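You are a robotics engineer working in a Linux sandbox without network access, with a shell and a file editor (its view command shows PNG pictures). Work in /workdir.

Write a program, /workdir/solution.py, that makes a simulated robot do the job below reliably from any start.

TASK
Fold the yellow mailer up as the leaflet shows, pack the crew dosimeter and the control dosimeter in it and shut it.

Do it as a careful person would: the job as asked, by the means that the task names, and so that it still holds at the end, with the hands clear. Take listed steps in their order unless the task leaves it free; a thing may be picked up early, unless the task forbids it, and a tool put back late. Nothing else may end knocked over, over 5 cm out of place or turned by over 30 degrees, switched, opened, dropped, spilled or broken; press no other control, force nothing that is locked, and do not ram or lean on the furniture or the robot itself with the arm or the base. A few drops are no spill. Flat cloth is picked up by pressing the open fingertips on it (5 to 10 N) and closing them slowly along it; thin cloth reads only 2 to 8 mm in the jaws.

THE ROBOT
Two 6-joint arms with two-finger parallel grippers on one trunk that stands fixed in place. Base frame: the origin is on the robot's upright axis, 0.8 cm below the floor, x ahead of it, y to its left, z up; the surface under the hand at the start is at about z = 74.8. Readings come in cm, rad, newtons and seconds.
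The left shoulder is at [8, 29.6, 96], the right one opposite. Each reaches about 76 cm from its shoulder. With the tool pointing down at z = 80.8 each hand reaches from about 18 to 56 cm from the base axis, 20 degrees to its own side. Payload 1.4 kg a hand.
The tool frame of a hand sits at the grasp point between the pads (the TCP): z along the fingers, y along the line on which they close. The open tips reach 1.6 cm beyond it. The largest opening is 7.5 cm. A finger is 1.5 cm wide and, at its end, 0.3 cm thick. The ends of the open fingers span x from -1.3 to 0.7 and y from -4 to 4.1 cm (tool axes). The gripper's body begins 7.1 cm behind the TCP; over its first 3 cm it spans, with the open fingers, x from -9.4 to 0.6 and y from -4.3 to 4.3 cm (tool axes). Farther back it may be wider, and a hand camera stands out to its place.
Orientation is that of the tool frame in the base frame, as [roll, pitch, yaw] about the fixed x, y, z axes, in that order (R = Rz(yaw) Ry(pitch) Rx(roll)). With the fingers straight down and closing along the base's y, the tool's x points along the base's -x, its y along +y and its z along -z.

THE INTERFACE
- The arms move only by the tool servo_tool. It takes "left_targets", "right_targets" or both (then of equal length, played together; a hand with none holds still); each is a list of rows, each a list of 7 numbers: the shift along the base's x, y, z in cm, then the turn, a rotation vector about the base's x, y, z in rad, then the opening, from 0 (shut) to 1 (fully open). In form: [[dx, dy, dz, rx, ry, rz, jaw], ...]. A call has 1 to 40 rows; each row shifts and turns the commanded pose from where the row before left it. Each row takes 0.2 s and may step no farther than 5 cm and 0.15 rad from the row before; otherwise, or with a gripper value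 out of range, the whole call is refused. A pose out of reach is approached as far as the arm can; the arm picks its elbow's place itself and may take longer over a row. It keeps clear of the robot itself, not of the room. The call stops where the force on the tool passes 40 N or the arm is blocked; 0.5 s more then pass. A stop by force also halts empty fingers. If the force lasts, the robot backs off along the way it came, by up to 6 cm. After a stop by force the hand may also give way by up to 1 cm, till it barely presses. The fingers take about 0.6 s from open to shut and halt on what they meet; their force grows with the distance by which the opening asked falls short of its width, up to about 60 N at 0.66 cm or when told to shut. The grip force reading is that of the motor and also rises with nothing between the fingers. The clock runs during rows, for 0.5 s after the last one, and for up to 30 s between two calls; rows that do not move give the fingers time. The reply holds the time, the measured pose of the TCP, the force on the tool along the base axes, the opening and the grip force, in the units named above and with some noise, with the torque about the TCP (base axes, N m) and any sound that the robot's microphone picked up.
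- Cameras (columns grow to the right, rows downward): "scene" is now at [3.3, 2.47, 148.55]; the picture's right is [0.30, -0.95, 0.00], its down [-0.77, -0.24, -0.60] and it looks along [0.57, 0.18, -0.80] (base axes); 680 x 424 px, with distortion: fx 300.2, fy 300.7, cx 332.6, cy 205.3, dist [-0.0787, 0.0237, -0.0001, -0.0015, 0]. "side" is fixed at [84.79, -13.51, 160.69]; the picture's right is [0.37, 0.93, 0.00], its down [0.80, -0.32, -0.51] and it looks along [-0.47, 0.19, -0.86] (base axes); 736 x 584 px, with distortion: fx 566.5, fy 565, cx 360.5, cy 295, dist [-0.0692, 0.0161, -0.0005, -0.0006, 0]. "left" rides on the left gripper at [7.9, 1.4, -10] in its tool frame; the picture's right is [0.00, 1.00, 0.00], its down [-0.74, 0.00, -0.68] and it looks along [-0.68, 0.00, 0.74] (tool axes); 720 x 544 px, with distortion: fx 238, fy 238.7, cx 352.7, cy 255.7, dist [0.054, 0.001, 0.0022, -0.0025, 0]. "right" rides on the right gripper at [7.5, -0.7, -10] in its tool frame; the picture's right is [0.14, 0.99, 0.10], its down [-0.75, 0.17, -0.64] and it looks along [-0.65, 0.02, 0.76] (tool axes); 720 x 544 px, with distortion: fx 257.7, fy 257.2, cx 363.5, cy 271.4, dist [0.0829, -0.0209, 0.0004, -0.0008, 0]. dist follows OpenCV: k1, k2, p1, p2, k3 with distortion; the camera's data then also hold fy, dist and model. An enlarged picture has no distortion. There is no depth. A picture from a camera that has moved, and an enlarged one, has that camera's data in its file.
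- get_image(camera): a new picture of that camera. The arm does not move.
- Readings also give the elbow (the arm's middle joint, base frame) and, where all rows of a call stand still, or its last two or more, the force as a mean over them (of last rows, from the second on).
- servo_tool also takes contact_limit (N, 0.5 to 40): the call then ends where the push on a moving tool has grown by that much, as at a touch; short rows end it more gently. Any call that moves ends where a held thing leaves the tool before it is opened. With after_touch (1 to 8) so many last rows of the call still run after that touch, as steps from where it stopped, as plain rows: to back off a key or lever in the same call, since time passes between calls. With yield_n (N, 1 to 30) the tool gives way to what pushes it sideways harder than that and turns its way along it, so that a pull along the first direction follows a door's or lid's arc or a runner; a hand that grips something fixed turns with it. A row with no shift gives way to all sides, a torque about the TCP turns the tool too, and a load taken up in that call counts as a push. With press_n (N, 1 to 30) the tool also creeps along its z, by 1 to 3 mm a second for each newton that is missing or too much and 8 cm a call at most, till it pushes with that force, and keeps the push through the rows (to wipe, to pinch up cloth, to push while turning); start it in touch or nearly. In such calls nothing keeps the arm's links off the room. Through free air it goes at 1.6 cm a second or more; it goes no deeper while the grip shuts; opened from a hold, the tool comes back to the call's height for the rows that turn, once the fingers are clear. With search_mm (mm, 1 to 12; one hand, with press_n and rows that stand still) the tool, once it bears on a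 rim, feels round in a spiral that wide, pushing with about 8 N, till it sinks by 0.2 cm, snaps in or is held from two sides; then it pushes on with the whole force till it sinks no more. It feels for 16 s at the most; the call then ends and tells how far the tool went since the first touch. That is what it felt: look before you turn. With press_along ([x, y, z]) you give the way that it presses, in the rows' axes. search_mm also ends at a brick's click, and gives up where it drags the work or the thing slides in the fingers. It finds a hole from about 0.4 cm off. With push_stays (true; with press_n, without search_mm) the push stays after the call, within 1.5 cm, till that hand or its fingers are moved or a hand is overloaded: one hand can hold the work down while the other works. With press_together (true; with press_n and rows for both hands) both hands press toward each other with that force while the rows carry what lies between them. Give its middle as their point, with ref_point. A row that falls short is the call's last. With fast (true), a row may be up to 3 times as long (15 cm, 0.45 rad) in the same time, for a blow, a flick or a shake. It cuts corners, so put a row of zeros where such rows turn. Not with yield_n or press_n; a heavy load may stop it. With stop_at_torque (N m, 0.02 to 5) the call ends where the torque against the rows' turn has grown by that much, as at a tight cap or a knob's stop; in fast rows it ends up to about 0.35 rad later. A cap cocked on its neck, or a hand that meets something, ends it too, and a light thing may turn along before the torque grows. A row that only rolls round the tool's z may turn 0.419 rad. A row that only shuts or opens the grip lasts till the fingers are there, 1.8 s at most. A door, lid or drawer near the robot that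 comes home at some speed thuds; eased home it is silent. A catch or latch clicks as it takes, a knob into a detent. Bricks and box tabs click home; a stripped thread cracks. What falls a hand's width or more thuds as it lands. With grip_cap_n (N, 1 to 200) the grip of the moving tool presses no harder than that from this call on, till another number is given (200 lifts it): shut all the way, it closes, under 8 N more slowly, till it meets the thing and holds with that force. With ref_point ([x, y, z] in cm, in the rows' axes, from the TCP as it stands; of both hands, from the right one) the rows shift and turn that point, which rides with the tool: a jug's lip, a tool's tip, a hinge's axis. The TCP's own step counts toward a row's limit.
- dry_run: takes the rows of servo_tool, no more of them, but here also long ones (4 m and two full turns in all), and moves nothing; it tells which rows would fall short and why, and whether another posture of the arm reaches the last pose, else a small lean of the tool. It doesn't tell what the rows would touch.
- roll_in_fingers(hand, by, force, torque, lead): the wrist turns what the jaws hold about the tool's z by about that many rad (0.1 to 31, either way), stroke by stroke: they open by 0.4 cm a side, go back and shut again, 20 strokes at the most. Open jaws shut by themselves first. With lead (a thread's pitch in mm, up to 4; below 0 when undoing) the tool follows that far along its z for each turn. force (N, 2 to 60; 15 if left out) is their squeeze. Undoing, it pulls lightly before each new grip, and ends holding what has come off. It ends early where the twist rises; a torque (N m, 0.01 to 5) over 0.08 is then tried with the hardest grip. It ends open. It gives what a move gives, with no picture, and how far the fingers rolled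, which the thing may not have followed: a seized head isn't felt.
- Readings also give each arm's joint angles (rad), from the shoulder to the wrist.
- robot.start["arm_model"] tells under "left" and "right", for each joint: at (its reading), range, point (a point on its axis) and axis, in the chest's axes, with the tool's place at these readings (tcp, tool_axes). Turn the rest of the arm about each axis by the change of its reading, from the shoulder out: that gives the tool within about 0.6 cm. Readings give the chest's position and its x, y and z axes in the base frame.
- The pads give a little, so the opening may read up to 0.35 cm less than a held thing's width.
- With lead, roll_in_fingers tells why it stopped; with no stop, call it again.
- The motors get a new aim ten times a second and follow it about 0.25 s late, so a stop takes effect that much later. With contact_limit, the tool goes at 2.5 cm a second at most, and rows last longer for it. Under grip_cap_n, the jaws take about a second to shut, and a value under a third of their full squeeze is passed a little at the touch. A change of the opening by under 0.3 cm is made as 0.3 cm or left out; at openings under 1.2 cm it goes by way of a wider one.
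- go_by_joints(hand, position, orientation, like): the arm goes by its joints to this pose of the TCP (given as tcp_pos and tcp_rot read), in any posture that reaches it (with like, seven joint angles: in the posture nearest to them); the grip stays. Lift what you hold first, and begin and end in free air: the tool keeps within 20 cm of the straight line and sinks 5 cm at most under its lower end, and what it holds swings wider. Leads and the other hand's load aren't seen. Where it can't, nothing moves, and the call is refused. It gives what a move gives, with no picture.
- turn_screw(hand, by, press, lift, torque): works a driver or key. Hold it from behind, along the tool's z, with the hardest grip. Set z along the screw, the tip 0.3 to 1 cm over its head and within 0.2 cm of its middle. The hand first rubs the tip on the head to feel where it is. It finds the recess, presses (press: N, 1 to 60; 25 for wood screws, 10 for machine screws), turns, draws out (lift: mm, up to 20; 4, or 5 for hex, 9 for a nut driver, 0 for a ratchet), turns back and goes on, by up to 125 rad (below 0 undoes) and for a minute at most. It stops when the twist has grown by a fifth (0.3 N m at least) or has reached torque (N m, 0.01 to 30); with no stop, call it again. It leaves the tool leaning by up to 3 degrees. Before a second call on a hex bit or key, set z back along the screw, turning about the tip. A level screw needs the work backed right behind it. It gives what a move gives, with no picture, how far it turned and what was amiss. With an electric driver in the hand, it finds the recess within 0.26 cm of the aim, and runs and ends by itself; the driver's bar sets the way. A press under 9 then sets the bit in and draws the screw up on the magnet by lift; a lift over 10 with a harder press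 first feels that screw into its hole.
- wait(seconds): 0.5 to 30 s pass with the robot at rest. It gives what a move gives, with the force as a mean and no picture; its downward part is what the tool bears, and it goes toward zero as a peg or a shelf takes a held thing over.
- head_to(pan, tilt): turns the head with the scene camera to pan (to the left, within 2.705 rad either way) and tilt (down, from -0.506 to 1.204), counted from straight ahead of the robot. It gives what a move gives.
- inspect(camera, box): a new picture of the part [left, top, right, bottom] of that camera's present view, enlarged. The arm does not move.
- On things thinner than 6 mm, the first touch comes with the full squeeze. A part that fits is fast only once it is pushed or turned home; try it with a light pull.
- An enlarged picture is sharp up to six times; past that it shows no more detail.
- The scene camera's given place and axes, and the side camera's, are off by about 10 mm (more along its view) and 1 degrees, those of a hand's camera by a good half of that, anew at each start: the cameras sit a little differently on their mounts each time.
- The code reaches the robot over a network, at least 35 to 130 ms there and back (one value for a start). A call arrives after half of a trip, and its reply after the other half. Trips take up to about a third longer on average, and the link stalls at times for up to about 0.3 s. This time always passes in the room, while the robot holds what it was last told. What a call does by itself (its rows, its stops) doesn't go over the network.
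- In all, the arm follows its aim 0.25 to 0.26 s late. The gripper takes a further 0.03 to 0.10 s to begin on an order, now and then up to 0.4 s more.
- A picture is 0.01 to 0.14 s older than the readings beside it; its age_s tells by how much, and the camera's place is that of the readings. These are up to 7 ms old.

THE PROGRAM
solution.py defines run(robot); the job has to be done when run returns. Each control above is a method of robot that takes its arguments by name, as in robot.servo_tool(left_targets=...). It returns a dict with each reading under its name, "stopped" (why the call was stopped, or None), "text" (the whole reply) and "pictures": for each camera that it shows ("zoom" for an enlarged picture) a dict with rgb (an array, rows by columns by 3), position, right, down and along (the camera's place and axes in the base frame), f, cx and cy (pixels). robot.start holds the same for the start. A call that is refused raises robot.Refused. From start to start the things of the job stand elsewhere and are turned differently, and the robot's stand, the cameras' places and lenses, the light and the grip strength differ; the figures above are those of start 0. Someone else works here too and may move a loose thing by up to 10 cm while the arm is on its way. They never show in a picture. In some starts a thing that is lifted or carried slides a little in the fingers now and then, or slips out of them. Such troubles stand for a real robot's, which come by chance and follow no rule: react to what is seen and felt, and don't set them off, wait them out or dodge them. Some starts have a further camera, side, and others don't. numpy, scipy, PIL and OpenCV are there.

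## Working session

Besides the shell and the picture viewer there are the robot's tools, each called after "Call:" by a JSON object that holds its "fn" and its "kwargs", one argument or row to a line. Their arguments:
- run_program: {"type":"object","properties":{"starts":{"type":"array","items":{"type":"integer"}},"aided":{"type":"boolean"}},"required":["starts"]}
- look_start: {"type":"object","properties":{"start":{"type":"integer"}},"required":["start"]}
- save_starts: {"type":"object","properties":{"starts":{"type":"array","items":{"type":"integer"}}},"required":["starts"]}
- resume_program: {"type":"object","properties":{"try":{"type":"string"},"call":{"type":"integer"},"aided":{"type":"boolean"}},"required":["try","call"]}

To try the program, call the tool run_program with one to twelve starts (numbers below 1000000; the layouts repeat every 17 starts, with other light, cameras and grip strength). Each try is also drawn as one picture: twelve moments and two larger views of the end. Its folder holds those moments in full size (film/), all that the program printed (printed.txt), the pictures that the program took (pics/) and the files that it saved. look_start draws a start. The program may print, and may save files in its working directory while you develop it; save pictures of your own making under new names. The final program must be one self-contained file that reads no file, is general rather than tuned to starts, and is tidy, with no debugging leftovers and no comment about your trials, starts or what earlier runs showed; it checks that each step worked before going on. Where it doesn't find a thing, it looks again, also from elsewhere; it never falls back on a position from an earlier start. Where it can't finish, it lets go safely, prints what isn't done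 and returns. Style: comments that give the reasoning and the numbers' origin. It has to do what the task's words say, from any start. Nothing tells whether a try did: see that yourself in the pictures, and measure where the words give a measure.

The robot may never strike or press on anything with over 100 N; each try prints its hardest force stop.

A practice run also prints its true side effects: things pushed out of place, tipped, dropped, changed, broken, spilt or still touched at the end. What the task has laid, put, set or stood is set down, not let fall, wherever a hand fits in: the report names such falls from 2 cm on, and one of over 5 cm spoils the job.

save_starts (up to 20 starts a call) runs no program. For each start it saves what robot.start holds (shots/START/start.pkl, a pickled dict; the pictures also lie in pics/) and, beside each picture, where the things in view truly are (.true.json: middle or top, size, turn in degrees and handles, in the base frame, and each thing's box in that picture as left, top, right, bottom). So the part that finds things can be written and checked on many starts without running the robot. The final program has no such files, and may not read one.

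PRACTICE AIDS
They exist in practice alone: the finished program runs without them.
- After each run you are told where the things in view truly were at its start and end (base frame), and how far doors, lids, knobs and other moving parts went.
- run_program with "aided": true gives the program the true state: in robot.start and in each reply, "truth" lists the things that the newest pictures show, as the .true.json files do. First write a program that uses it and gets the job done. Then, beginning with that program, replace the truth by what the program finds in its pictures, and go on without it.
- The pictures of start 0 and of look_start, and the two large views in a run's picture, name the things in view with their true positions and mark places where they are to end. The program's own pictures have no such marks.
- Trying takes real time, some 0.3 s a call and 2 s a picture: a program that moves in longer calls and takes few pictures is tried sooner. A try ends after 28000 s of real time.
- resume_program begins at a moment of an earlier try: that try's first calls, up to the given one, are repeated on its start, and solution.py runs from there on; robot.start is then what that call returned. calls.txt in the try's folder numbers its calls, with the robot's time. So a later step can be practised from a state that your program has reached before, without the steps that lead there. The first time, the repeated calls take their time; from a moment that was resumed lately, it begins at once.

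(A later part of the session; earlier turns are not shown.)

```bash
cd /workdir/dev && cat see.py eyes.py
```

```text
# ---------------------------------------------------------------- the mailer's shape

def blank(L, W, H):
    """The flat blank of a mailer L long, W deep and H high, in the proportions that its pictures show.

    x runs to the mailer's right and y toward its lid, from the middle of its floor. Each panel
    has the panel that it hangs on, a point on that crease, the way out from there, and its outline.
    """
    def both(half):
        return half + [(-x, y) for x, y in half[::-1]]

    a, b, c = L / 2, W / 2, L / 2 - 0.82
    lid, tuck = b + H, b + H + W - 0.2
    end, ear = tuck + H - 0.55, 0.46 * W
    corner = [(a - 3.47 + 2.2 * cosd(t), end - 2.2 + 2.2 * sind(t)) for t in (0, 22, 45, 68, 90)]
    notch = [(1.1 * sind(t), -lid + 1.1 * cosd(t)) for t in (18, 54, 90)]
    panels = {'floor': (None, (0, 0), (0, 1), both([(a, -b), (a, b)])),
              'front': ('floor', (0, -b), (0, -1), both(notch + [(a - .22, -lid), (a - .22, -b)])),
              'back': ('floor', (0, b), (0, 1), both([(a - .22, b), (a - .22, lid)])),
              'lid': ('back', (0, lid), (0, 1), both([(c, lid), (c, tuck)])),
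              'tuck': ('lid', (0, tuck), (0, 1), both([(a - 1.27, tuck)] + corner))}
    ears = [(0, .25), (ear - .4, .25), (ear, .65), (ear, .65 * H), (.55 * ear, H - .35), (0, H - .2)]
    wing = [(0, .15), (.325, .06 * W), (.53, .125 * W), (.735, .235 * W), (1, .44 * W), (1, W - 2.3), (0, W - .65)]
    for s in SIDES:
        for name, parent, x0, outline in (
                ('front ear', 'front', a - .22, [(x, -b - y) for x, y in ears]),
                ('back ear', 'back', a - .22, [(x, b + y) for x, y in ears]),
                ('wing', 'lid', c, [(x * (H - .85), lid + y) for x, y in wing]),
                ('outer', 'floor', a, [(0, -b), (H, -b), (H, b), (0, b)]),
                ('top', ('outer', s), a + H, [(0, .2 - b), (.52, .2 - b), (.52, b - .2), (0, b - .2)]),
                ('inner', ('top', s), a + H + .52, [(0, .25 - b), (H - .1, .58 - b), (H - .1, b - .58), (0, b - .25)])):
            panels[name, s] = (parent, (s * x0, 0), (s, 0), [(s * (x0 + x), y) for x, y in outline])
    return panels


def corners(state):
    """Each panel's corners in the base frame. The state holds the sizes L, W, H, the floor's place x, y, z, its
    yaw, its tilt about the back crease, and under each panel's name the angle by which that one is folded."""
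    R = rot(Z, state['yaw'])
    tilted = R @ rot(X, -state.get('tilt', 0))
    frames = {None: (tilted, [state[k] for k in 'xyz'] + (R - tilted)[:, 1] * state['W'] / 2)}
    result = {}
    for name, (parent, crease, way, outline) in blank(state['L'], state['W'], state['H']).items():
        R0, t0 = frames[parent]
        R = R0 @ rot((way[1], -way[0], 0), state[name]) if name in state else R0
        frames[name] = R, t0 + (R0 - R)[:, :2] @ crease
        result[name] = np.array(outline) @ R[:, :2].T + frames[name][1]
    return result


# ---------------------------------------------------------------- seeing

class View:
    """A picture with its camera. The rows of axes are the picture's right, its down and the way that it looks."""

    def __init__(self, picture):
        self.rgb = np.asarray(picture['rgb'], np.uint8)
        self.pos = np.array(picture['position'], float)
        self.axes = Rotation.from_matrix([picture[k] for k in ('right', 'down', 'along')]).as_matrix()
        self.focal = np.array([picture['f'], picture.get('fy', picture['f'])])
        self.centre = np.array([picture['cx'], picture['cy']])
        self.dist = np.array(picture.get('dist', np.zeros(5)), float)
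        self.size = np.array(self.rgb.shape[1::-1])
        self.hidden = np.zeros(self.rgb.shape[:2], np.uint8)
        self.doubt = (1.5, 1.5)  # cm and degrees by which the camera may be off
        # The share of red and green that blue lacks: the same on lit and on shaded card.
        red, green, blue = np.moveaxis(cv2.GaussianBlur(self.rgb.astype('f4'), (0, 0), 0.8), 2, 0)
        self.yellow = (np.minimum(red, green) - blue) / (np.minimum(red, green) + 15)

    def shifted(self, shift):
        return self.pos + shift[:3], self.axes @ turn(np.radians(shift[3:])).T

    def project(self, points, shift=np.zeros(6)):
        """Pixels of points, and whether each is near enough to the axis (within 66 degrees) for the lens's model."""
        pos, axes = self.shifted(shift)
        x, y, z = axes @ (np.atleast_2d(points) - pos).T
        depth = np.maximum(z, 0.45 * np.hypot(x, y) + 1e-6)
        x, y = x / depth, y / depth
        k1, k2, p1, p2, k3 = self.dist
        r2 = x * x + y * y
        gain = 1 + r2 * (k1 + r2 * (k2 + r2 * k3)) + 2 * (p1 * y + p2 * x)
        return self.centre + self.focal * np.c_[x * gain + p2 * r2, y * gain + p1 * r2], z >= depth

    def sample(self, image, pixels, mode=cv2.INTER_LINEAR):
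        pixels = np.clip(pixels, -9, 9999).astype('f4').reshape(len(pixels), -1, 2)
        return cv2.remap(image, pixels[..., 0], pixels[..., 1], mode).squeeze()

    def hide(self, shapes):
        """Marks what these convex shapes (the robot's parts) may cover."""
        for points in shapes:
            pixels, seen = self.project(points)
            if seen.sum() > 2:
                cv2.fillConvexPoly(self.hidden, cv2.convexHull(pixels[seen].astype('i4')), 1)
        self.hidden = cv2.dilate(self.hidden, np.ones((9, 9)))

    def rim(self, panels):
        """Points on the card's outline against the background, as weights on its corners, with their pixels,
        their outward normals in the picture and their panels' names."""
        points = np.vstack(list(panels.values()))
        cover, found, first = np.zeros_like(self.hidden), [], 0
        for name, ring in panels.items():
            counts = 1 + (np.linalg.norm(np.roll(ring, -1, 0) - ring, axis=1) / 0.45).astype(int)
            edge = np.repeat(np.arange(len(ring)), counts)
            share = np.concatenate([(np.arange(n) + .5) / n for n in counts])[:, None]
            start, end = np.eye(len(points))[first + edge], np.eye(len(points))[first + (edge + 1) % len(ring)]
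            weights = start + share * (end - start)
            pixels, seen = self.project(weights @ points)
            along = self.project((weights + 1e-3 * (end - start)) @ points)[0] - pixels
            cv2.fillPoly(cover, [np.round(self.project((weights - .5 / counts[edge, None] * (end - start)) @ points)[0]).astype('i4')], 1)
            normals = along[:, ::-1] * [-1, 1] / (np.linalg.norm(along, axis=1)[:, None] + 1e-12)
            found.append((weights[seen], pixels[seen], normals[seen], np.full(seen.sum(), len(found))))
            first += len(ring)
        weights, pixels, normals, owners = (np.concatenate(part) for part in zip(*found))
        if len(pixels) < 2:
            return weights[:0], pixels[:0], normals[:0], owners[:0]
        near = self.sample(cover, pixels[:, None] + normals[:, None] * np.c_[[-5, -2.5, 2.5, 5]], cv2.INTER_NEAREST).astype(int)
        side = (near @ [1, 1, -1, -1] / 2).astype(int)
        keep = ((side != 0) & (self.sample(self.hidden, pixels, cv2.INTER_NEAREST) == 0)
                & (np.minimum(pixels, self.size - pixels).min(1) > 6))
        return weights[keep], pixels[keep], (normals * side[:, None])[keep], owners[keep]

    def edges(self, pixels, normals, reach):
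        """Where, within reach pixels along each normal, yellow ends; and whether it does so clearly."""
        steps = np.arange(-reach - 1.5, reach + 1.6, 0.5)
        probes = np.clip(pixels[:, None] + normals[:, None] * steps[:, None], 0, self.size - 1)
        profile = self.sample(self.yellow, probes).reshape(len(pixels), -1)
        drop, steps = profile[:, :-6] - profile[:, 6:], steps[3:-3]
        drop *= self.sample(self.hidden, probes[:, 3:-3], cv2.INTER_NEAREST).reshape(drop.shape) == 0
        best = (np.minimum(drop, 0.25 + 0.2 * drop) * (1 - 0.3 * abs(steps) / reach)).argmax(1)
        peak = drop[np.arange(len(drop)), best][:, None]
        weight = np.maximum(drop - 0.6 * peak, 1e-9) * (abs(steps - steps[best, None]) < 3)
        return pixels + normals * (weight @ steps / weight.sum(1))[:, None], peak[:, 0] > 0.13

    def overlap(self, state):
        """How many more yellow pixels than others the mailer's silhouette covers."""
        cover = np.zeros_like(self.hidden)
        for ring in corners(state).values():
            cv2.fillPoly(cover, [np.round(self.project(ring)[0]).astype('i4')], 1)
        card = np.percentile(self.yellow, 96)
        return np.sign(self.yellow[cover > self.hidden] - 0.65 * card).sum()

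    def support(self, state, within=1.5):
        """For each panel: on how many of its outline's points the picture agrees, and how many are in view."""
        panels = corners(state)
        _, pixels, normals, owners = self.rim(panels)
        hits = np.zeros(0, bool)
        if len(pixels):
            found, clear = self.edges(pixels, normals, within + 2)
            hits = clear & (np.linalg.norm(found - pixels, axis=1) < within)
        return {name: np.array([hits[owners == i].sum(), (owners == i).sum()]) for i, name in enumerate(panels)}


def fit(views, state, doubts, reaches):
    """Draws the model's outline onto the card's edges in the views, searching less far each round.

    doubts names the entries of the state that may change, and by about how much.
    The cameras give way too, as far as their own doubt allows. Returns the new state and the cameras' shifts.
    """
    names = list(doubts)
    sigma = np.concatenate([list(doubts.values())] + [np.repeat(view.doubt, 3) for view in views])
    cameras = [(view.pos, view.axes) for view in views]

    def unpack(x):
        x = x * sigma
        return {**state, **{k: state.get(k, 0) + d for k, d in zip(names, x)}}, x[len(names):].reshape(-1, 6)

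    def misses(points, shifts):
        return np.concatenate([np.zeros(0)] + [((views[i].project(weights @ points, shifts[i])[0] - found) * normals).sum(1)
                                               for i, weights, found, normals in matches])

    x = np.zeros(len(sigma))
    for reach in reaches:
        now, shifts = unpack(x)
        panels, matches = corners(now), []
        for i, view in enumerate(views):
            view.pos, view.axes = view.shifted(shifts[i])
            weights, pixels, normals, _ = view.rim(panels)
            if len(pixels):
                found, clear = view.edges(pixels, normals, reach)
                matches.append((i, weights[clear], found[clear], normals[clear]))
            view.pos, view.axes = cameras[i]
        for _ in range(3):
            points = np.vstack(list(corners(unpack(x)[0]).values()))
            miss, slopes = misses(points, unpack(x)[1]), []
            for k, step in enumerate(1e-3 * np.eye(len(x))):
                now, shifts = unpack(x + step)
                slopes.append(1e3 * (misses(np.vstack(list(corners(now).values())) if k < len(names) else points, shifts) - miss))
            # Edges far from the model count less and less: they belong to something else.
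            slopes, weight = np.array(slopes), 0.25 / (max(0.7, reach / 4) ** 2 + miss ** 2)
            x -= np.linalg.solve(slopes * weight @ slopes.T + np.eye(len(x)), slopes @ (weight * miss) + x)
    return unpack(x)


BEAM = 17  # the robot's own shoulder beam ends here, a hand above the table
THICK = 1.8  # a dosimeter's height
Brick = namedtuple('Brick', 'foot yaw length width')
CELL = 0.4
PLAN = np.dstack(np.meshgrid(np.arange(0, 96, CELL), np.arange(-72, 72, CELL), indexing='ij'))  # x, y of a map of the table


def from_above(view, image, z):
    """An image of the view, drawn on the map as if all in it lay at the height z."""
    points = np.c_[PLAN.reshape(-1, 2), np.full(PLAN.size // 2, z)]
    return view.sample(image, view.project(points)[0].reshape(PLAN.shape))


def drawn(rings):
    """The cells of the map that these polygons cover."""
    cover = np.zeros(PLAN.shape[:2], np.uint8)
    for ring in rings:
        cv2.fillPoly(cover, [np.round((np.array(ring)[:, :2] - PLAN[0, 0])[:, ::-1] / CELL).astype('i4')], 1)
    return cover


def depth_in(region):
    """How far each cell lies inside a region of the map."""
    return CELL * cv2.distanceTransform(region.astype(np.uint8), cv2.DIST_L2, 5)


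def find_mailer(view, state, doubts):
    """Slides and turns the mailer's silhouette over the map till it covers most yellow and least else."""
    yellow = from_above(view, view.yellow, state['z'])
    card = np.sort(yellow.ravel())[-int(200 / CELL ** 2)]  # however it is folded, more card than this shows
    votes = np.clip((yellow / card - 0.7) * 6, -1, 1).astype('f4')
    guesses = []
    for yaw in range(-180, 180, 6):
        shadows = [view.pos + (ring - view.pos) * (state['z'] - view.pos[2]) / (ring[:, 2:] - view.pos[2])
                   for ring in corners({**state, 'x': 40, 'y': 0, 'yaw': yaw}).values()]
        stencil = drawn(shadows)[20:180, 100:260].astype('f4')  # 32 cm each way from that place
        stencil -= 0.7 * cv2.GaussianBlur(stencil, (0, 0), 5) * (stencil == 0)
        score = cv2.filter2D(votes, -1, stencil, borderType=cv2.BORDER_CONSTANT)
        x, y = PLAN[np.unravel_index(score.argmax(), score.shape)]
        guesses.append((score.max(), {**state, 'x': x, 'y': y, 'yaw': yaw}))
    peaks = [g for g, a, b in zip(guesses, guesses[1:] + guesses, guesses[-1:] + guesses) if g[0] >= max(a[0], b[0])]
    fits = [fit([view], guess, dict(doubts, x=3, y=3, yaw=6), (10, 8, 5, 3, 2))[0]
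            for _, guess in sorted(peaks, key=lambda g: -g[0])[:4]]
    return max(fits, key=lambda found: sum(view.support(found).values())[0])


def find_table(view, state):
    """The table on the map: the even surface that borders on the blank, out to its edges and to the leaflet."""
    shade = np.log(cv2.GaussianBlur(view.rgb.astype('f4'), (0, 0), 1.2) + 10)
    slope = from_above(view, np.hypot(*np.gradient(shade, axis=(0, 1))).max(2), state['z'])
    shade, cover = from_above(view, shade, state['z']), drawn(corners(state).values())
    free = (cover == 0) & (PLAN[..., 0] > BEAM + 3) & (shade[..., 0] > 0)
    border = free & (cv2.dilate(cover, np.ones((19, 19))) > 0)
    even = free & (slope < max(0.018, 2.5 * np.percentile(slope[border], 25)))
    labels = cv2.connectedComponents(cv2.erode(even.astype(np.uint8), np.ones((5, 5))), connectivity=4)[1]
    names, counts = np.unique(labels[border & (labels > 0)], return_counts=True)
    if not len(names):
        raise Failed('the table is not seen')
    usual = np.median(shade[labels == names[counts.argmax()]], axis=0)
    alike = [k for k in names if abs(np.median(shade[labels == k], axis=0) - usual).max() < 0.3]
    bare = cv2.dilate(np.isin(labels, alike).astype(np.uint8), np.ones((9, 9)))
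    # The table goes on under the blank and the dosimeters, but not where the blank overhangs it.
    hull = cv2.fillConvexPoly(np.zeros_like(bare), cv2.convexHull(cv2.findNonZero(bare)), 1)
    return hull & cv2.morphologyEx(bare | cover, cv2.MORPH_CLOSE, np.ones((45, 45)))


def find_dosimeter(view, name, table, z, card_hue):
    """The orange (crew) or the blue (control) dosimeter, lying at the height z; None if it is not in the view."""
    red, green, blue = np.moveaxis(cv2.GaussianBlur(view.rgb.astype('f4'), (0, 0), 0.7) + 8, 2, 0)
    if name == 'crew':  # in any light its green / red is about 0.7 of the card's
        colour = np.minimum(0.85 - green / red / card_hue, 0.6 - blue / red)
    else:
        colour = np.minimum(0.62 - red / blue, 0.85 - green / blue)
    found = []
    for ring in cv2.findContours((colour > 0).astype(np.uint8), cv2.RETR_EXTERNAL, cv2.CHAIN_APPROX_NONE)[0]:
        rays = np.c_[cv2.undistortPoints((ring - view.centre) / view.focal, np.eye(3), view.dist)[:, 0], np.ones(len(ring))] @ view.axes
        if len(ring) < 30 or rays[:, 2].max() > -0.2:
            continue
        # A brick's plan is what its outline has in common when cast on the planes of its foot and of its top.
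        area, plan = cv2.intersectConvexConvex(*(cv2.convexHull((view.pos + rays * (h - view.pos[2]) / rays[:, 2:])[:, :2].astype('f4'))
                                                 for h in (z + 0.2, z + THICK - 0.2)))
        if area < 15:
            continue
        middle, (a, b), yaw = cv2.minAreaRect(plan)
        inside = cv2.drawContours(np.zeros(colour.shape, np.uint8), [ring], 0, 1, -1) > 0
        if 6 < max(a, b) < 11 and 2.2 < min(a, b) < 6.6 and area > 0.7 * a * b and (drawn([plan[:, 0]]) & table).any():
            found.append((np.percentile(colour[inside], 70), Brick(np.array([*middle, z]), yaw + 90 * (b > a), max(a, b), min(a, b))))
    strength, brick = max(found, key=lambda f: f[0], default=(0, None))
    return brick if strength > 0.07 else None

def hand_shapes(s, q, gap):
    """Convex lumps of points that hold an arm's fingers, palm, motor, camera and links."""
    pos, R, _, places = arm_at(s, q)
    lumps = [[(x, side * (gap / 2 + y), z) for x, z, thick in ((.7, 1.7, .3), (-.6, 1.7, .3), (.7, -1, .8), (.7, -6, 2.7), (-9, -6, 2.7))
              for y in (0, thick)] for side in SIDES]
    lumps += [list(product((-10, -5, .8), (-5, 0, 5), (-5.5, -9))), list(product((-8.5, -1), (-3, 3), (-9, -20))),
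              list(product((-2, 10.5), (-2, 2), (-10, -13.5)))]
    cube = np.array(list(product((-4, 4), repeat=3)))
    return [pos + np.array(lump) @ R.T for lump in lumps] + [np.r_[a + cube, b + cube] for a, b in zip(places[1:4], places[2:])]


def relative(state, pos, axes):
    """A camera's place and axes in the mailer's frame."""
    R = rot(Z, state['yaw'])
    return R.T @ (pos - [state[k] for k in 'xyz']), axes @ R


class Eyes:
    """Takes pictures whose cameras' places are corrected, and learns these corrections and the joints' offsets."""

    def __init__(self, rig):
        self.rig, self.robot = rig, rig.robot
        self.mounts = {s: np.zeros(6) for s in SIDES}
        self.head, self.whole = np.zeros(6), None
        self.trusted = False

    def finish(self, view, own=None):
        for s in SIDES:
            view.hide(hand_shapes(s, self.rig.joints(s), self.rig.reading(s).gap)[:3 if s == own else None])
        return view

    def scene(self, point=None, radius=0):
        """The head camera's whole picture, or an enlarged one of what lies within radius of a point."""
        if point is None:
            picture = self.whole = self.robot.get_image(camera='scene')['pictures']['scene']
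        else:
            whole = View(self.whole)
            middle = np.clip(whole.project(point, self.head)[0][0], 0, whole.size)
            half = radius * whole.focal / np.linalg.norm(point - whole.pos)
            box = np.r_[np.maximum(middle - half, 0), np.minimum(middle + half, whole.size)]
            picture = self.robot.inspect(camera='scene', box=box.astype(int).tolist())['pictures']['zoom']
        view = View(picture)
        view.pos, view.axes = view.shifted(self.head)
        if self.trusted:
            view.doubt = (0.1, 0.05)
        return self.finish(view)

    def hand(self, s):
        view, read = View(self.robot.get_image(camera=HAND[s])['pictures'][HAND[s]]), self.rig.reading(s)
        view.arm = s, self.rig.joints(s) - self.rig.offsets[s], read.rot.T @ (view.pos - read.pos), view.axes @ read.rot
        view.pos, view.axes = self.camera(view.arm, self.rig.offsets[s], self.mounts[s])
        view.doubt = (0.2, 0.4) if self.trusted else (2, 3)
        return self.finish(view, s)

    @staticmethod
    def camera(arm, offsets, mount):
        s, q, place, axes = arm
        pos, R = arm_at(s, q + offsets)[:2]
        return pos + R @ (place + mount[:3]), axes @ (R @ turn(np.radians(mount[3:]))).T

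    @staticmethod
    def resect(view, state):
        """Where the camera truly stood, in the frame of the flat blank that it shows; None if that is not clear."""
        start, tries = (view.pos, view.axes), []
        for nod in (0, 0), (5, 0), (-5, 0), (0, 5), (0, -5), (7, 7), (7, -7), (-7, 7), (-7, -7):
            view.pos, view.axes = view.shifted(np.r_[0, 0, 0, nod @ view.axes[:2]])
            for reaches in (30, 22, 14), (8, 4, 2):
                view.pos, view.axes = view.shifted(fit([view], state, {}, reaches)[1][0])
            hits, seen = sum(view.support(state).values())
            tries.append((hits, seen, view.pos, view.axes))
            view.pos, view.axes = start
            if hits > max(60, 0.75 * seen):
                break
        hits, seen, pos, axes = max(tries, key=lambda t: t[0])
        return relative(state, pos, axes) if hits > max(60, 0.55 * seen) else None

    def calibrate(self, state, scene, sightings):
        """Finds the joints' offsets, the cameras' mounts, and the blank's true place and scale, that together explain
        where the cameras stood over the blank. scene and sightings pair views with their resections."""
        # What to expect of each unknown: the blank's x, y, z, yaw and scale, then each arm's offsets and mount.
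        sigma = np.r_[3, 3, 2, 3, 0.03, np.tile(np.r_[np.radians([1, 1.5, 1.5, 2, 1.5, 1]), [0.6] * 6], 2)]

        def unpack(x):
            x = x * sigma
            R = rot(Z, state['yaw'] + x[3])
            return x, dict(zip(SIDES, x[5:].reshape(2, 2, 6))), lambda pos, axes: (
                x[:3] + [state[k] for k in 'xyz'] + (1 + x[4]) * R @ pos, axes @ R.T)

        def head(placed):
            pos, axes = placed(*scene[1])
            return np.r_[pos - scene[0].pos, np.degrees(rotvec(axes.T @ scene[0].axes))]

        def misses(x):
            _, arms, placed = unpack(x)
            rows = [x, head(placed) / 1.5]
            for view, resection in sightings:
                (pos, axes), (true_pos, true_axes) = self.camera(view.arm, *arms[view.arm[0]]), placed(*resection)
                # Compared 15 cm ahead of the lens, where the fingertips are; the joints' play leaves 0.17 cm and 0.3 degrees.
                rows += [(pos + 15 * axes[2] - true_pos - 15 * true_axes[2]) / 0.17, np.degrees(rotvec(axes.T @ true_axes)) / 0.3]
            return np.concatenate(rows)

        x, arms, placed = unpack(least_squares(misses, np.zeros(len(sigma)), loss='soft_l1', f_scale=2.5, xtol=1e-4).x)
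        for s in SIDES:
            self.rig.offsets[s], self.mounts[s] = arms[s]
        self.head = head(placed)
        return {**{k: state[k] + d for k, d in zip(('x', 'y', 'z', 'yaw'), x)}, **{k: state[k] * (1 + x[4]) for k in 'LWH'}}
```

```bash
cd /workdir/dev && cat job0.py
```

```text
# ---------------------------------------------------------------- the job

class Frame:
    """Places (u, v, z) from a point on the table: u toward the side s, v away from the robot, z up."""

    def __init__(self, x, y, z, yaw=-90):
        self.origin, self.axes = np.array([x, y, z], float), rot(Z, yaw)

    def point(self, s, place):
        return self.origin + self.axes @ (np.array([s, 1, 1]) * place)

    def place(self, s, point):
        return (point - self.origin) @ self.axes * [s, 1, 1]

    def swung(self, pivot, degrees):
        """This frame with its z tipped toward the robot, about a crease that runs along u through the pivot."""
        frame = Frame(*self.origin)
        frame.axes = self.axes @ rot(X, degrees)
        frame.origin += (self.axes - frame.axes) @ pivot
        return frame

    def at(self, s, place, lean=0, pitch=0, spin=0, gap=0, finger=0, push=(0, 0, 0)):
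        """The aim that has hand s's fingertips at a place; with finger +1 the inner one, with -1 the outer one.

        At no angles the fingers point down and close along u, the camera on the robot's side. lean tips the hand's
        body outward and pitch toward the robot; spin turns it about the fingers, at -90 with the camera outward.
        """
        R = self.axes @ rot(Y, s * lean) @ rot(X, pitch) @ np.c_[-Y, -X, -Z] @ rot(Z, s * spin)
        pos = self.point(s, place) - TIP * R[:, 2] - s * finger * gap / 2 * R[:, 1]
        return Aim(pos, R, gap, self.point(s, push) - self.origin)


def polar(u, v, r, angle, behind=0):
    """The place r out on a flap that is hinged at u and raised by that angle, or so far behind its outer face."""
    return np.array([u + r * cosd(angle) + behind * sind(angle), v, 0.1 + r * sind(angle) - behind * min(cosd(angle), 0)])


TABLE = 74.5  # a first guess at the table's height, from the robot's description
PLACE = dict(x=1.5, y=1.5, yaw=5)


class Job:
    def __init__(self, robot):
        self.robot, self.rig = robot, Rig(robot)
        self.eyes = Eyes(self.rig)
        self.box = dict(L=17.2, W=11.9, H=5.2, z=TABLE)  # a mailer of middling size, till this one is measured

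    @property
    def sizes(self):
        return self.box['L'], self.box['W'], self.box['H']

    def frame(self, turned=0):
        return Frame(self.box['x'], self.box['y'], self.box['z'] - 0.1, self.box['yaw'] + turned)

    def parked(self, s):
        return Frame(24, 0, 0).at(s, (48, 0, 94))

    def aside(self, s):
        return Frame(32, 0, self.box['z']).at(s, (36, 0, 14), 15)

    def eased(self, s):
        """The aim at which a hand that pushes stays where it is and pushes no more."""
        return self.rig.aim[s]._replace(pos=self.rig.pose(s).pos, push=0 * Z)

    def lifted(self, s, by):
        return [self.eased(s), moved(self.eased(s), by * Z)]

    def press(self, s, frame, place, force, lean, over=4):
        at = lambda z, push=0: frame.at(s, (*place, z), lean, push=-push * Z)
        self.rig.move({s: [at(over), at(1.3)]})
        self.rig.move({s: [at(0.4), at(0.4, force)]}, speed=4, hold=0.4)

    def look(self, doubts, expected={}, hands=(), scan={}):
        """Measures the entries of the mailer's state that doubts names, starting from what is expected of them."""
        state = {**self.box, **expected}
        for wide in False, True:
            if wide:  # it is not where it should be
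                state = find_mailer(self.eyes.scene(), state, doubts)
            points = np.vstack([*corners(state).values(), *corners({**state, **dict.fromkeys(scan, 0)}).values()])
            middle = (points.min(0) + points.max(0)) / 2
            self.views = [self.eyes.scene(middle, np.linalg.norm(points - middle, axis=1).max() + 4)]
            self.views += [self.eyes.hand(s) for s in hands]
            for name, angles in scan.items():
                state[name] = max(angles, key=lambda a: self.views[0].overlap({**state, name: a}) - abs(a - state[name]))
            found = fit(self.views, state, doubts, (24, 16, 10, 6, 3))[0]
            hits, seen = self.agreed = sum(self.views[0].support(found, 2.5).values())
            if hits > max(25, 0.55 * seen):
                self.box = found
                return found
        raise Failed('the mailer does not look as it should')

    def survey(self):
        """Finds the blank and the table, and uses the blank's outline to calibrate the arms and the cameras."""
        rig, eyes = self.rig, self.eyes
        rig.move({s: self.parked(s) for s in SIDES}, speed=22)
        for pan in 0, 0.05, 0.3, -0.3:
            self.robot.head_to(pan=pan, tilt=1.05)
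            rig.wait(0.5)
            whole, doubts = eyes.scene(), dict(PLACE, L=1.5, W=1, H=0.5)
            whole.doubt = (0.01, 0.01)
            box = find_mailer(whole, self.box, doubts)
            middle = corners(box)['back'].mean(0)
            zoom = eyes.scene(middle, 30)
            box, (shift,) = fit([zoom], box, doubts, (10, 6, 3, 2))

            def lies_there():
                view = eyes.scene(middle, 30)
                view.pos, view.axes = view.shifted(shift)
                hits, seen = sum(view.support(box).values())
                return hits > max(150, 0.7 * seen)

            if lies_there():
                sightings = [self.sight(s, box) for s in SIDES]
                if lies_there() and min(map(len, sightings)) >= 4:
                    break
        else:
            raise Failed('the flat mailer is not made out')
        self.box = eyes.calibrate(box, (zoom, relative(box, *zoom.shifted(shift))), sum(sightings, []))
        eyes.trusted = True
        whole = eyes.scene()
        self.table = find_table(whole, self.box) & (abs(PLAN[..., 1] - middle[1]) < 56)
        red, green, _ = np.median(from_above(whole, whole.rgb, box['z'])[drawn(corners(self.box).values()) > 0], axis=0) + 8
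        self.hue = green / red

    def sight(self, s, box):
        """Pictures of the blank from a hand's camera, in the postures that the work will use."""
        over, sightings = Frame(np.clip(box['x'], 36, 40), -s * np.clip(-s * box['y'], 0, 8), TABLE), []
        for place, angles in (((6, -2, 14), (0, 0, 0)), ((14, -4, 12), (45, 0, 0)), ((12, 0, 8), (36, 0, -90)),
                              ((4, 3, 14), (25, -12, -90)), ((4, 0, 10), (25, 35, -90)), ((-4, -4, 8), (0, 0, -45)),
                              ((5, 0, 7), (-20, 10, 0)), ((8, 0, 6), (0, 30, 0)), ((8, 0, 8), (48, 28, 30))):
            self.rig.move({s: over.at(s, place, *angles)}, speed=20, hold=0.4)
            view = self.eyes.hand(s)
            resection = self.eyes.resect(view, box)
            if resection:
                sightings.append((view, resection))
        self.rig.move({s: self.parked(s)}, speed=22, hold=0.4)
        return sightings

    # ------------------------------------------------------------ making room

    def edge(self, *ys):
        """The x of the table's front edge, where it is farthest among these y."""
        return max(CELL * self.table[:, round((y - PLAN[0, 0, 1]) / CELL)].argmax() for y in ys)

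    def leaflet(self, *ys):
        """The x at which the free table ends at the back, where it is nearest among these y."""
        return min(PLAN[-1, 0, 0] - CELL * self.table[::-1, round((y - PLAN[0, 0, 1]) / CELL)].argmax() for y in ys)

    def dosimeter(self, name, z=0):
        for _ in range(2):
            brick = find_dosimeter(self.eyes.scene(), name, self.table, self.box['z'] + z, self.hue)
            brick = brick and find_dosimeter(self.eyes.scene(brick.foot, 13), name, self.table, self.box['z'] + z, self.hue)
            if brick:
                return brick
            self.rig.move({s: self.parked(s) for s in SIDES}, speed=20, hold=0.4)
        raise Failed(f'the {name} dosimeter is not seen')

    def shove(self, brick, goal):
        """Slides a dosimeter over the table with a fingertip on its top, leaning the hand as far as the reach needs."""
        s = 1 if brick.foot[1] + goal[1] < 0 else -1
        way = np.array([*goal, brick.foot[2]]) - brick.foot

        def at(share, z, push=0 * Z):
            foot = brick.foot + share * way
            back = shoulder(s) - foot
            frame = Frame(*foot, np.degrees(np.arctan2(s * back[1], s * back[0])))
            lean = np.interp(np.hypot(*back[:2]), (35, 70), (10, 58))
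            return frame.at(s, (0, 0, THICK + z), lean)._replace(push=push)

        self.rig.move({s: [at(0, 7), at(0, 1.2)]}, speed=18)
        self.rig.move({s: [at(0, 0.2), at(0, 0.2, -4 * Z)] + [at(t, 0.2, 2 * unit(way) - 4 * Z) for t in np.linspace(0.1, 1, 6)]}, speed=7)
        self.rig.move({s: self.lifted(s, 6) + [self.parked(s)]}, speed=18, hold=0.2)

    def way(self, goal, share):
        """The flat blank's state at a share of its way to the goal (x, y, yaw), turning about its back crease."""
        turns = [self.box['yaw'] + t * wrap(goal[2] - self.box['yaw']) for t in (0, 1, share[1])]
        first, last, now = (rot(Z, yaw)[:2, 1] * self.box['W'] / 2 for yaw in turns)
        x, y = (1 - share[0]) * (first + [self.box['x'], self.box['y']]) + share[0] * (last + goal[:2]) - now
        return {**self.box, 'x': x, 'y': y, 'yaw': turns[2]}

    def make_room(self):
        """Chooses the side to which the lid is to point, and slides the dosimeters out of the way of card and hands."""
        goals = {s: (max(35, self.edge(10 * s, -30 * s) + 5), 4 * s, 90 + 90 * s) for s in SIDES}
        s = self.lid_side = min(SIDES, key=lambda s: abs(wrap(goals[s][2] - self.box['yaw'])) + 15 * goals[s][0])
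        self.lane = goals[s]
        # Later the floor is to lie on the table, with room for the hands between its back corners and the leaflet.
        lacks = lambda x, y: (max(0, self.edge(y - 8, y + 8) + self.box['W'] / 2 + 1 - x)
                              + max(0, x + self.box['W'] / 2 + 11 - self.leaflet(y - 22, y + 22)))
        self.home = min(product(range(37, 47), range(-6, 7)), key=lambda p: lacks(*p) + 0.3 * abs(p[0] - 39) + 0.15 * abs(p[1]))
        rings = [ring for t in np.linspace(0, 1, 12) for ring in corners(self.way(self.lane, (t, t))).values()]
        # Where the palms come down near the table: at the lid's end, and later at both side flaps.
        for x, left, right in (self.lane[0], 26 * s, -39 * s), (self.home[0], self.home[1] + 32, self.home[1] - 32):
            rings.append([(x - 5, left), (x + 10, left), (x + 10, right), (x - 5, right)])
        rings.append([self.home + 21 * np.array([cosd(a), sind(a)]) for a in range(0, 360, 15)])
        spare = np.minimum(depth_in(drawn(rings) == 0) - 5.5, depth_in(self.table) - 5)
        near = np.hypot(PLAN[..., 0] - 6, abs(PLAN[..., 1]) - 30)
        spots = PLAN[(spare > 2) & (near > 26) & (near < 62)]
        for name in 'crew', 'control':
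            for _ in range(3):
                brick = self.dosimeter(name)
                cell = tuple(np.round((brick.foot[:2] - PLAN[0, 0]) / CELL).astype(int))
                if depth_in(drawn(rings) == 0)[cell] > 5.5:
                    break
                self.shove(brick, spots[np.linalg.norm(spots - brick.foot[:2], axis=1).argmin()])

    def slide(self):
        """Drags the blank into its lane with a fingertip of each hand, turning it by at most 60 degrees a stroke."""
        rig, (L, W, H) = self.rig, self.sizes
        spots = np.array([(x, y, 0) for x in range(-18, 19, 2) for y in range(-10, 26, 2)
                          if abs(x) < L / 2 - 2.5 and 2.5 - W / 2 - H < y < 1.5 * W + H - 1 or abs(y) < W / 2 - 2 and abs(x) < L / 2 + H])
        box = self.look(PLACE)
        for _ in range(6):
            miss = abs(wrap(self.lane[2] - box['yaw']))
            if miss < 6 and np.hypot(box['x'] - self.lane[0], box['y'] - self.lane[1]) < 1.7:
                return
            states = [self.way(self.lane, (t, t / np.ceil(miss / 60 + 0.01))) for t in np.linspace(0, 1, 7)]
            paths = np.array([spots @ rot(Z, state['yaw']).T + [state[k] for k in 'xyz'] for state in states])
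            # The best pair of spots stays on the table and within reach, with room between the hands.
            front = max(33, self.edge(-15, 15) + 2)
            left, right = (np.minimum(paths[..., 0] - front, 47 - np.linalg.norm((paths - shoulder(s))[..., :2], axis=2)).min(0) for s in SIDES)
            score = np.minimum(np.minimum.outer(left, right), 0.7 * ((paths[:, :, None, 1] - paths[:, None, :, 1]).min(0) - 14))
            tips = dict(zip(SIDES, (paths[:, i] for i in np.unravel_index(score.argmax(), score.shape))))
            at = lambda s, i, z, push=0 * Z: Frame(*tips[s][i]).at(s, z * Z, 10, 10)._replace(push=push)
            rig.move({s: [at(s, 0, 7), at(s, 0, 1.2)] for s in SIDES}, speed=20)
            # 5 N down on the card takes 2 N to drag.
            rig.move({s: [at(s, 0, 0.2), at(s, 0, 0.2, -5 * Z)] + [at(s, i, 0.2, 2 * unit(tips[s][i] - tips[s][i - 1]) - 5 * Z) for i in range(1, 7)]
                      for s in SIDES}, speed=7)
            rig.move({s: self.lifted(s, 5) + [self.aside(s)] for s in SIDES}, speed=18, hold=0.2)
            box = self.look(PLACE, states[-1])
        raise Failed('the blank does not slide into place')

    # ------------------------------------------------------------ front and back wall
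    # The blank lies with its lid toward hand s. Flat card gives no grip, and a fresh crease is too stiff to start
    # by a short flap's edge. So the long lid end is started first, and then levers the front wall off the table.

    def start_lid(self):
        """Pins the back wall and pushes a fingertip up along the tuck flap's edge, till that stays off the table."""
        rig, (L, W, H), s = self.rig, self.sizes, self.lid_side
        edge = lambda a: polar(W / 2 + H, 0, W - 0.2, a) + polar(0, 0, H - 0.55, 1.4 * a) - 0.2 * Z
        self.press(-s, self.frame(90 * s), (-W / 2 - 1.5, 0), 12, 25)
        for lean in -5, -9, -2, -12, -7, -4, -10, -6:
            frame = self.frame(90 * s)
            at = lambda shift, push=0 * Z, a=0: frame.at(s, edge(a) + shift, lean - 1.05 * a, push=push)
            rig.move({s: [at(1.2 * X + 4 * Z), at(1.2 * X + 1.2 * Z)]}, speed=15)
            rig.move({s: [at(1.2 * X, -3 * Z), at(-0.8 * X, (-3, 0, -3)), at(-0.8 * X, (-5, 0, -2.5))]}, speed=4)
            touch = frame.place(s, rig.tip(s)) - edge(0)
            rig.move({s: [at(touch, 1.5 * Z - (4 + (a == 0)) * np.array([cosd(a), 0, sind(a)]), a) for a in range(0, 25, 3)]}, speed=8)
            rig.move({s: [at(touch + X + Z, a=24), self.aside(s)]}, hold=0.2)
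            box = self.look(dict(PLACE, lid=5, tuck=5))
            if corners(box)['tuck'][:, 2].max() > box['z'] + 0.8:
                return
        raise Failed('the edge of the tuck flap does not come up')

    def raise_back(self):
        """Takes the tuck flap and pulls the back wall up by it, while the other hand pins the floor."""
        rig, (L, W, H), s = self.rig, self.sizes, self.lid_side
        frame, end = self.frame(90 * s), 2 * H + W - 0.75
        at = lambda r, a, lean, gap=0, push=0 * Z: frame.at(s, polar(W / 2, 0, end + r, a), lean, gap=gap, finger=-1, push=push)
        pull = lambda a, force=0: at(-3.2, a, np.clip(88 - a, 12, 58), push=force * np.array([cosd(a), 0, sind(a)]))
        rig.move({-s: self.lifted(-s, 2)})
        self.press(-s, frame, (0.5, 0), 14, 35, over=2)
        rig.move({s: [at(3, 8, 55, 3), at(2, 2.5, 55, 3)]})
        rig.move({s: [at(1.2, 0, 55, 3, -2.5 * Z), at(-1.6, 0, 55, 3, (-3, 0, -2))]}, speed=5)
        rig.move({s: [at(-2, 7, 58, 3), at(-2.4, 15, 60, 3), at(-3.2, 24, 60, 2)]}, speed=8)
        self.pinch(s, [pull(25)], 30)
        rig.move({s: [pull(a, 3) for a in range(35, 96, 10)]}, hold=2)
        # The crease keeps some 40 degrees, so lowering the lid again tips the floor up like a seesaw.
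        rig.move({s: [pull(a) for a in (90, 80, 70, 60)]})
        rig.move({-s: self.lifted(-s, 2) + [frame.at(-s, (W / 2 + H + 4, 3, 4), 45), self.aside(-s)]})
        rig.move({s: [pull(a) for a in (50, 40, 30, 20, 11)]}, speed=10, hold=0.4)
        self.look(dict(PLACE, tilt=10, back=10, lid=8, tuck=10), dict(tilt=28, back=38, lid=0, tuck=20))

    def pinch(self, s, path, force):
        self.rig.move({s: path}, speed=8, hold=1, grip_cap_n=force)

    def fold_walls(self):
        """Takes the front wall and folds both walls well past upright, as card springs back by nearly half."""
        rig, (L, W, H), s = self.rig, self.sizes, self.lid_side
        frame, tilt = self.frame(90 * s), self.box['tilt']

        def front(a, tilt=0, out=2.3, gap=0):
            place = polar(-W / 2, 3, W, tilt) + out * np.array([cosd(a), 0, sind(a)])
            return frame.at(-s, place, min(90 - a, 57), gap=gap, push=-2 * Z * (tilt == 0))

        def back(a, lean, force=2, r=H + 1.5):
            return frame.at(s, polar(W / 2, 3, r, a, 0.3), lean, push=force * np.array([-sind(a), 0, cosd(a)]))

        rig.move({-s: [front(tilt, tilt, H + 4, 5), front(tilt, tilt, gap=5)]})
        self.pinch(-s, [front(tilt, tilt)], 30)
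        free = rig.aim[s]._replace(gap=2)
        rig.move({s: [free, moved(free, 7 * frame.axes @ (s, 0, 0.4))]}, speed=8)
        over = [front(a) for a in range(80, 123, 7) if leeway(-s, front(a)) > 0.08]
        rig.move({-s: [front(tilt + 12, 0.7 * tilt), front(52, 0.4 * tilt), front(65, 3)] + over}, speed=8)
        rig.move({-s: front(98)}, speed=8)
        rig.move({s: [back(18, 62, 0, 2 * H + W - 4.5), back(32, 62, 0, H + 6.5), back(55, 62, 0, H + 3), back(75, 60, 1.5)]}, speed=8)
        # The front wall bows out of the lid's way. A crease that is held bent keeps more of its bend.
        rig.move({s: [back(90, 55), back(110, 45), back(130, 38)], -s: [front(a) for a in (90, 72, 60, 50, 40)]}, speed=7)
        rig.move({s: [back(145, 32), back(158, 30, 3)]}, speed=6)
        rig.wait(12)
        rig.move({s: [back(a, lean, 0) for a, lean in ((155, 32), (140, 36), (120, 42), (100, 50), (80, 50))]
                  + [frame.at(s, (W / 2 + 10, 0, 7), 45), self.aside(s)]}, speed=10)
        rig.move({-s: [front(a) for a in (55, 75, 90)]}, speed=8, hold=0.2)
        self.look(dict(PLACE, front=5, back=8, lid=10, tuck=10), dict(tilt=0, front=88, back=85, lid=5, tuck=5))
```

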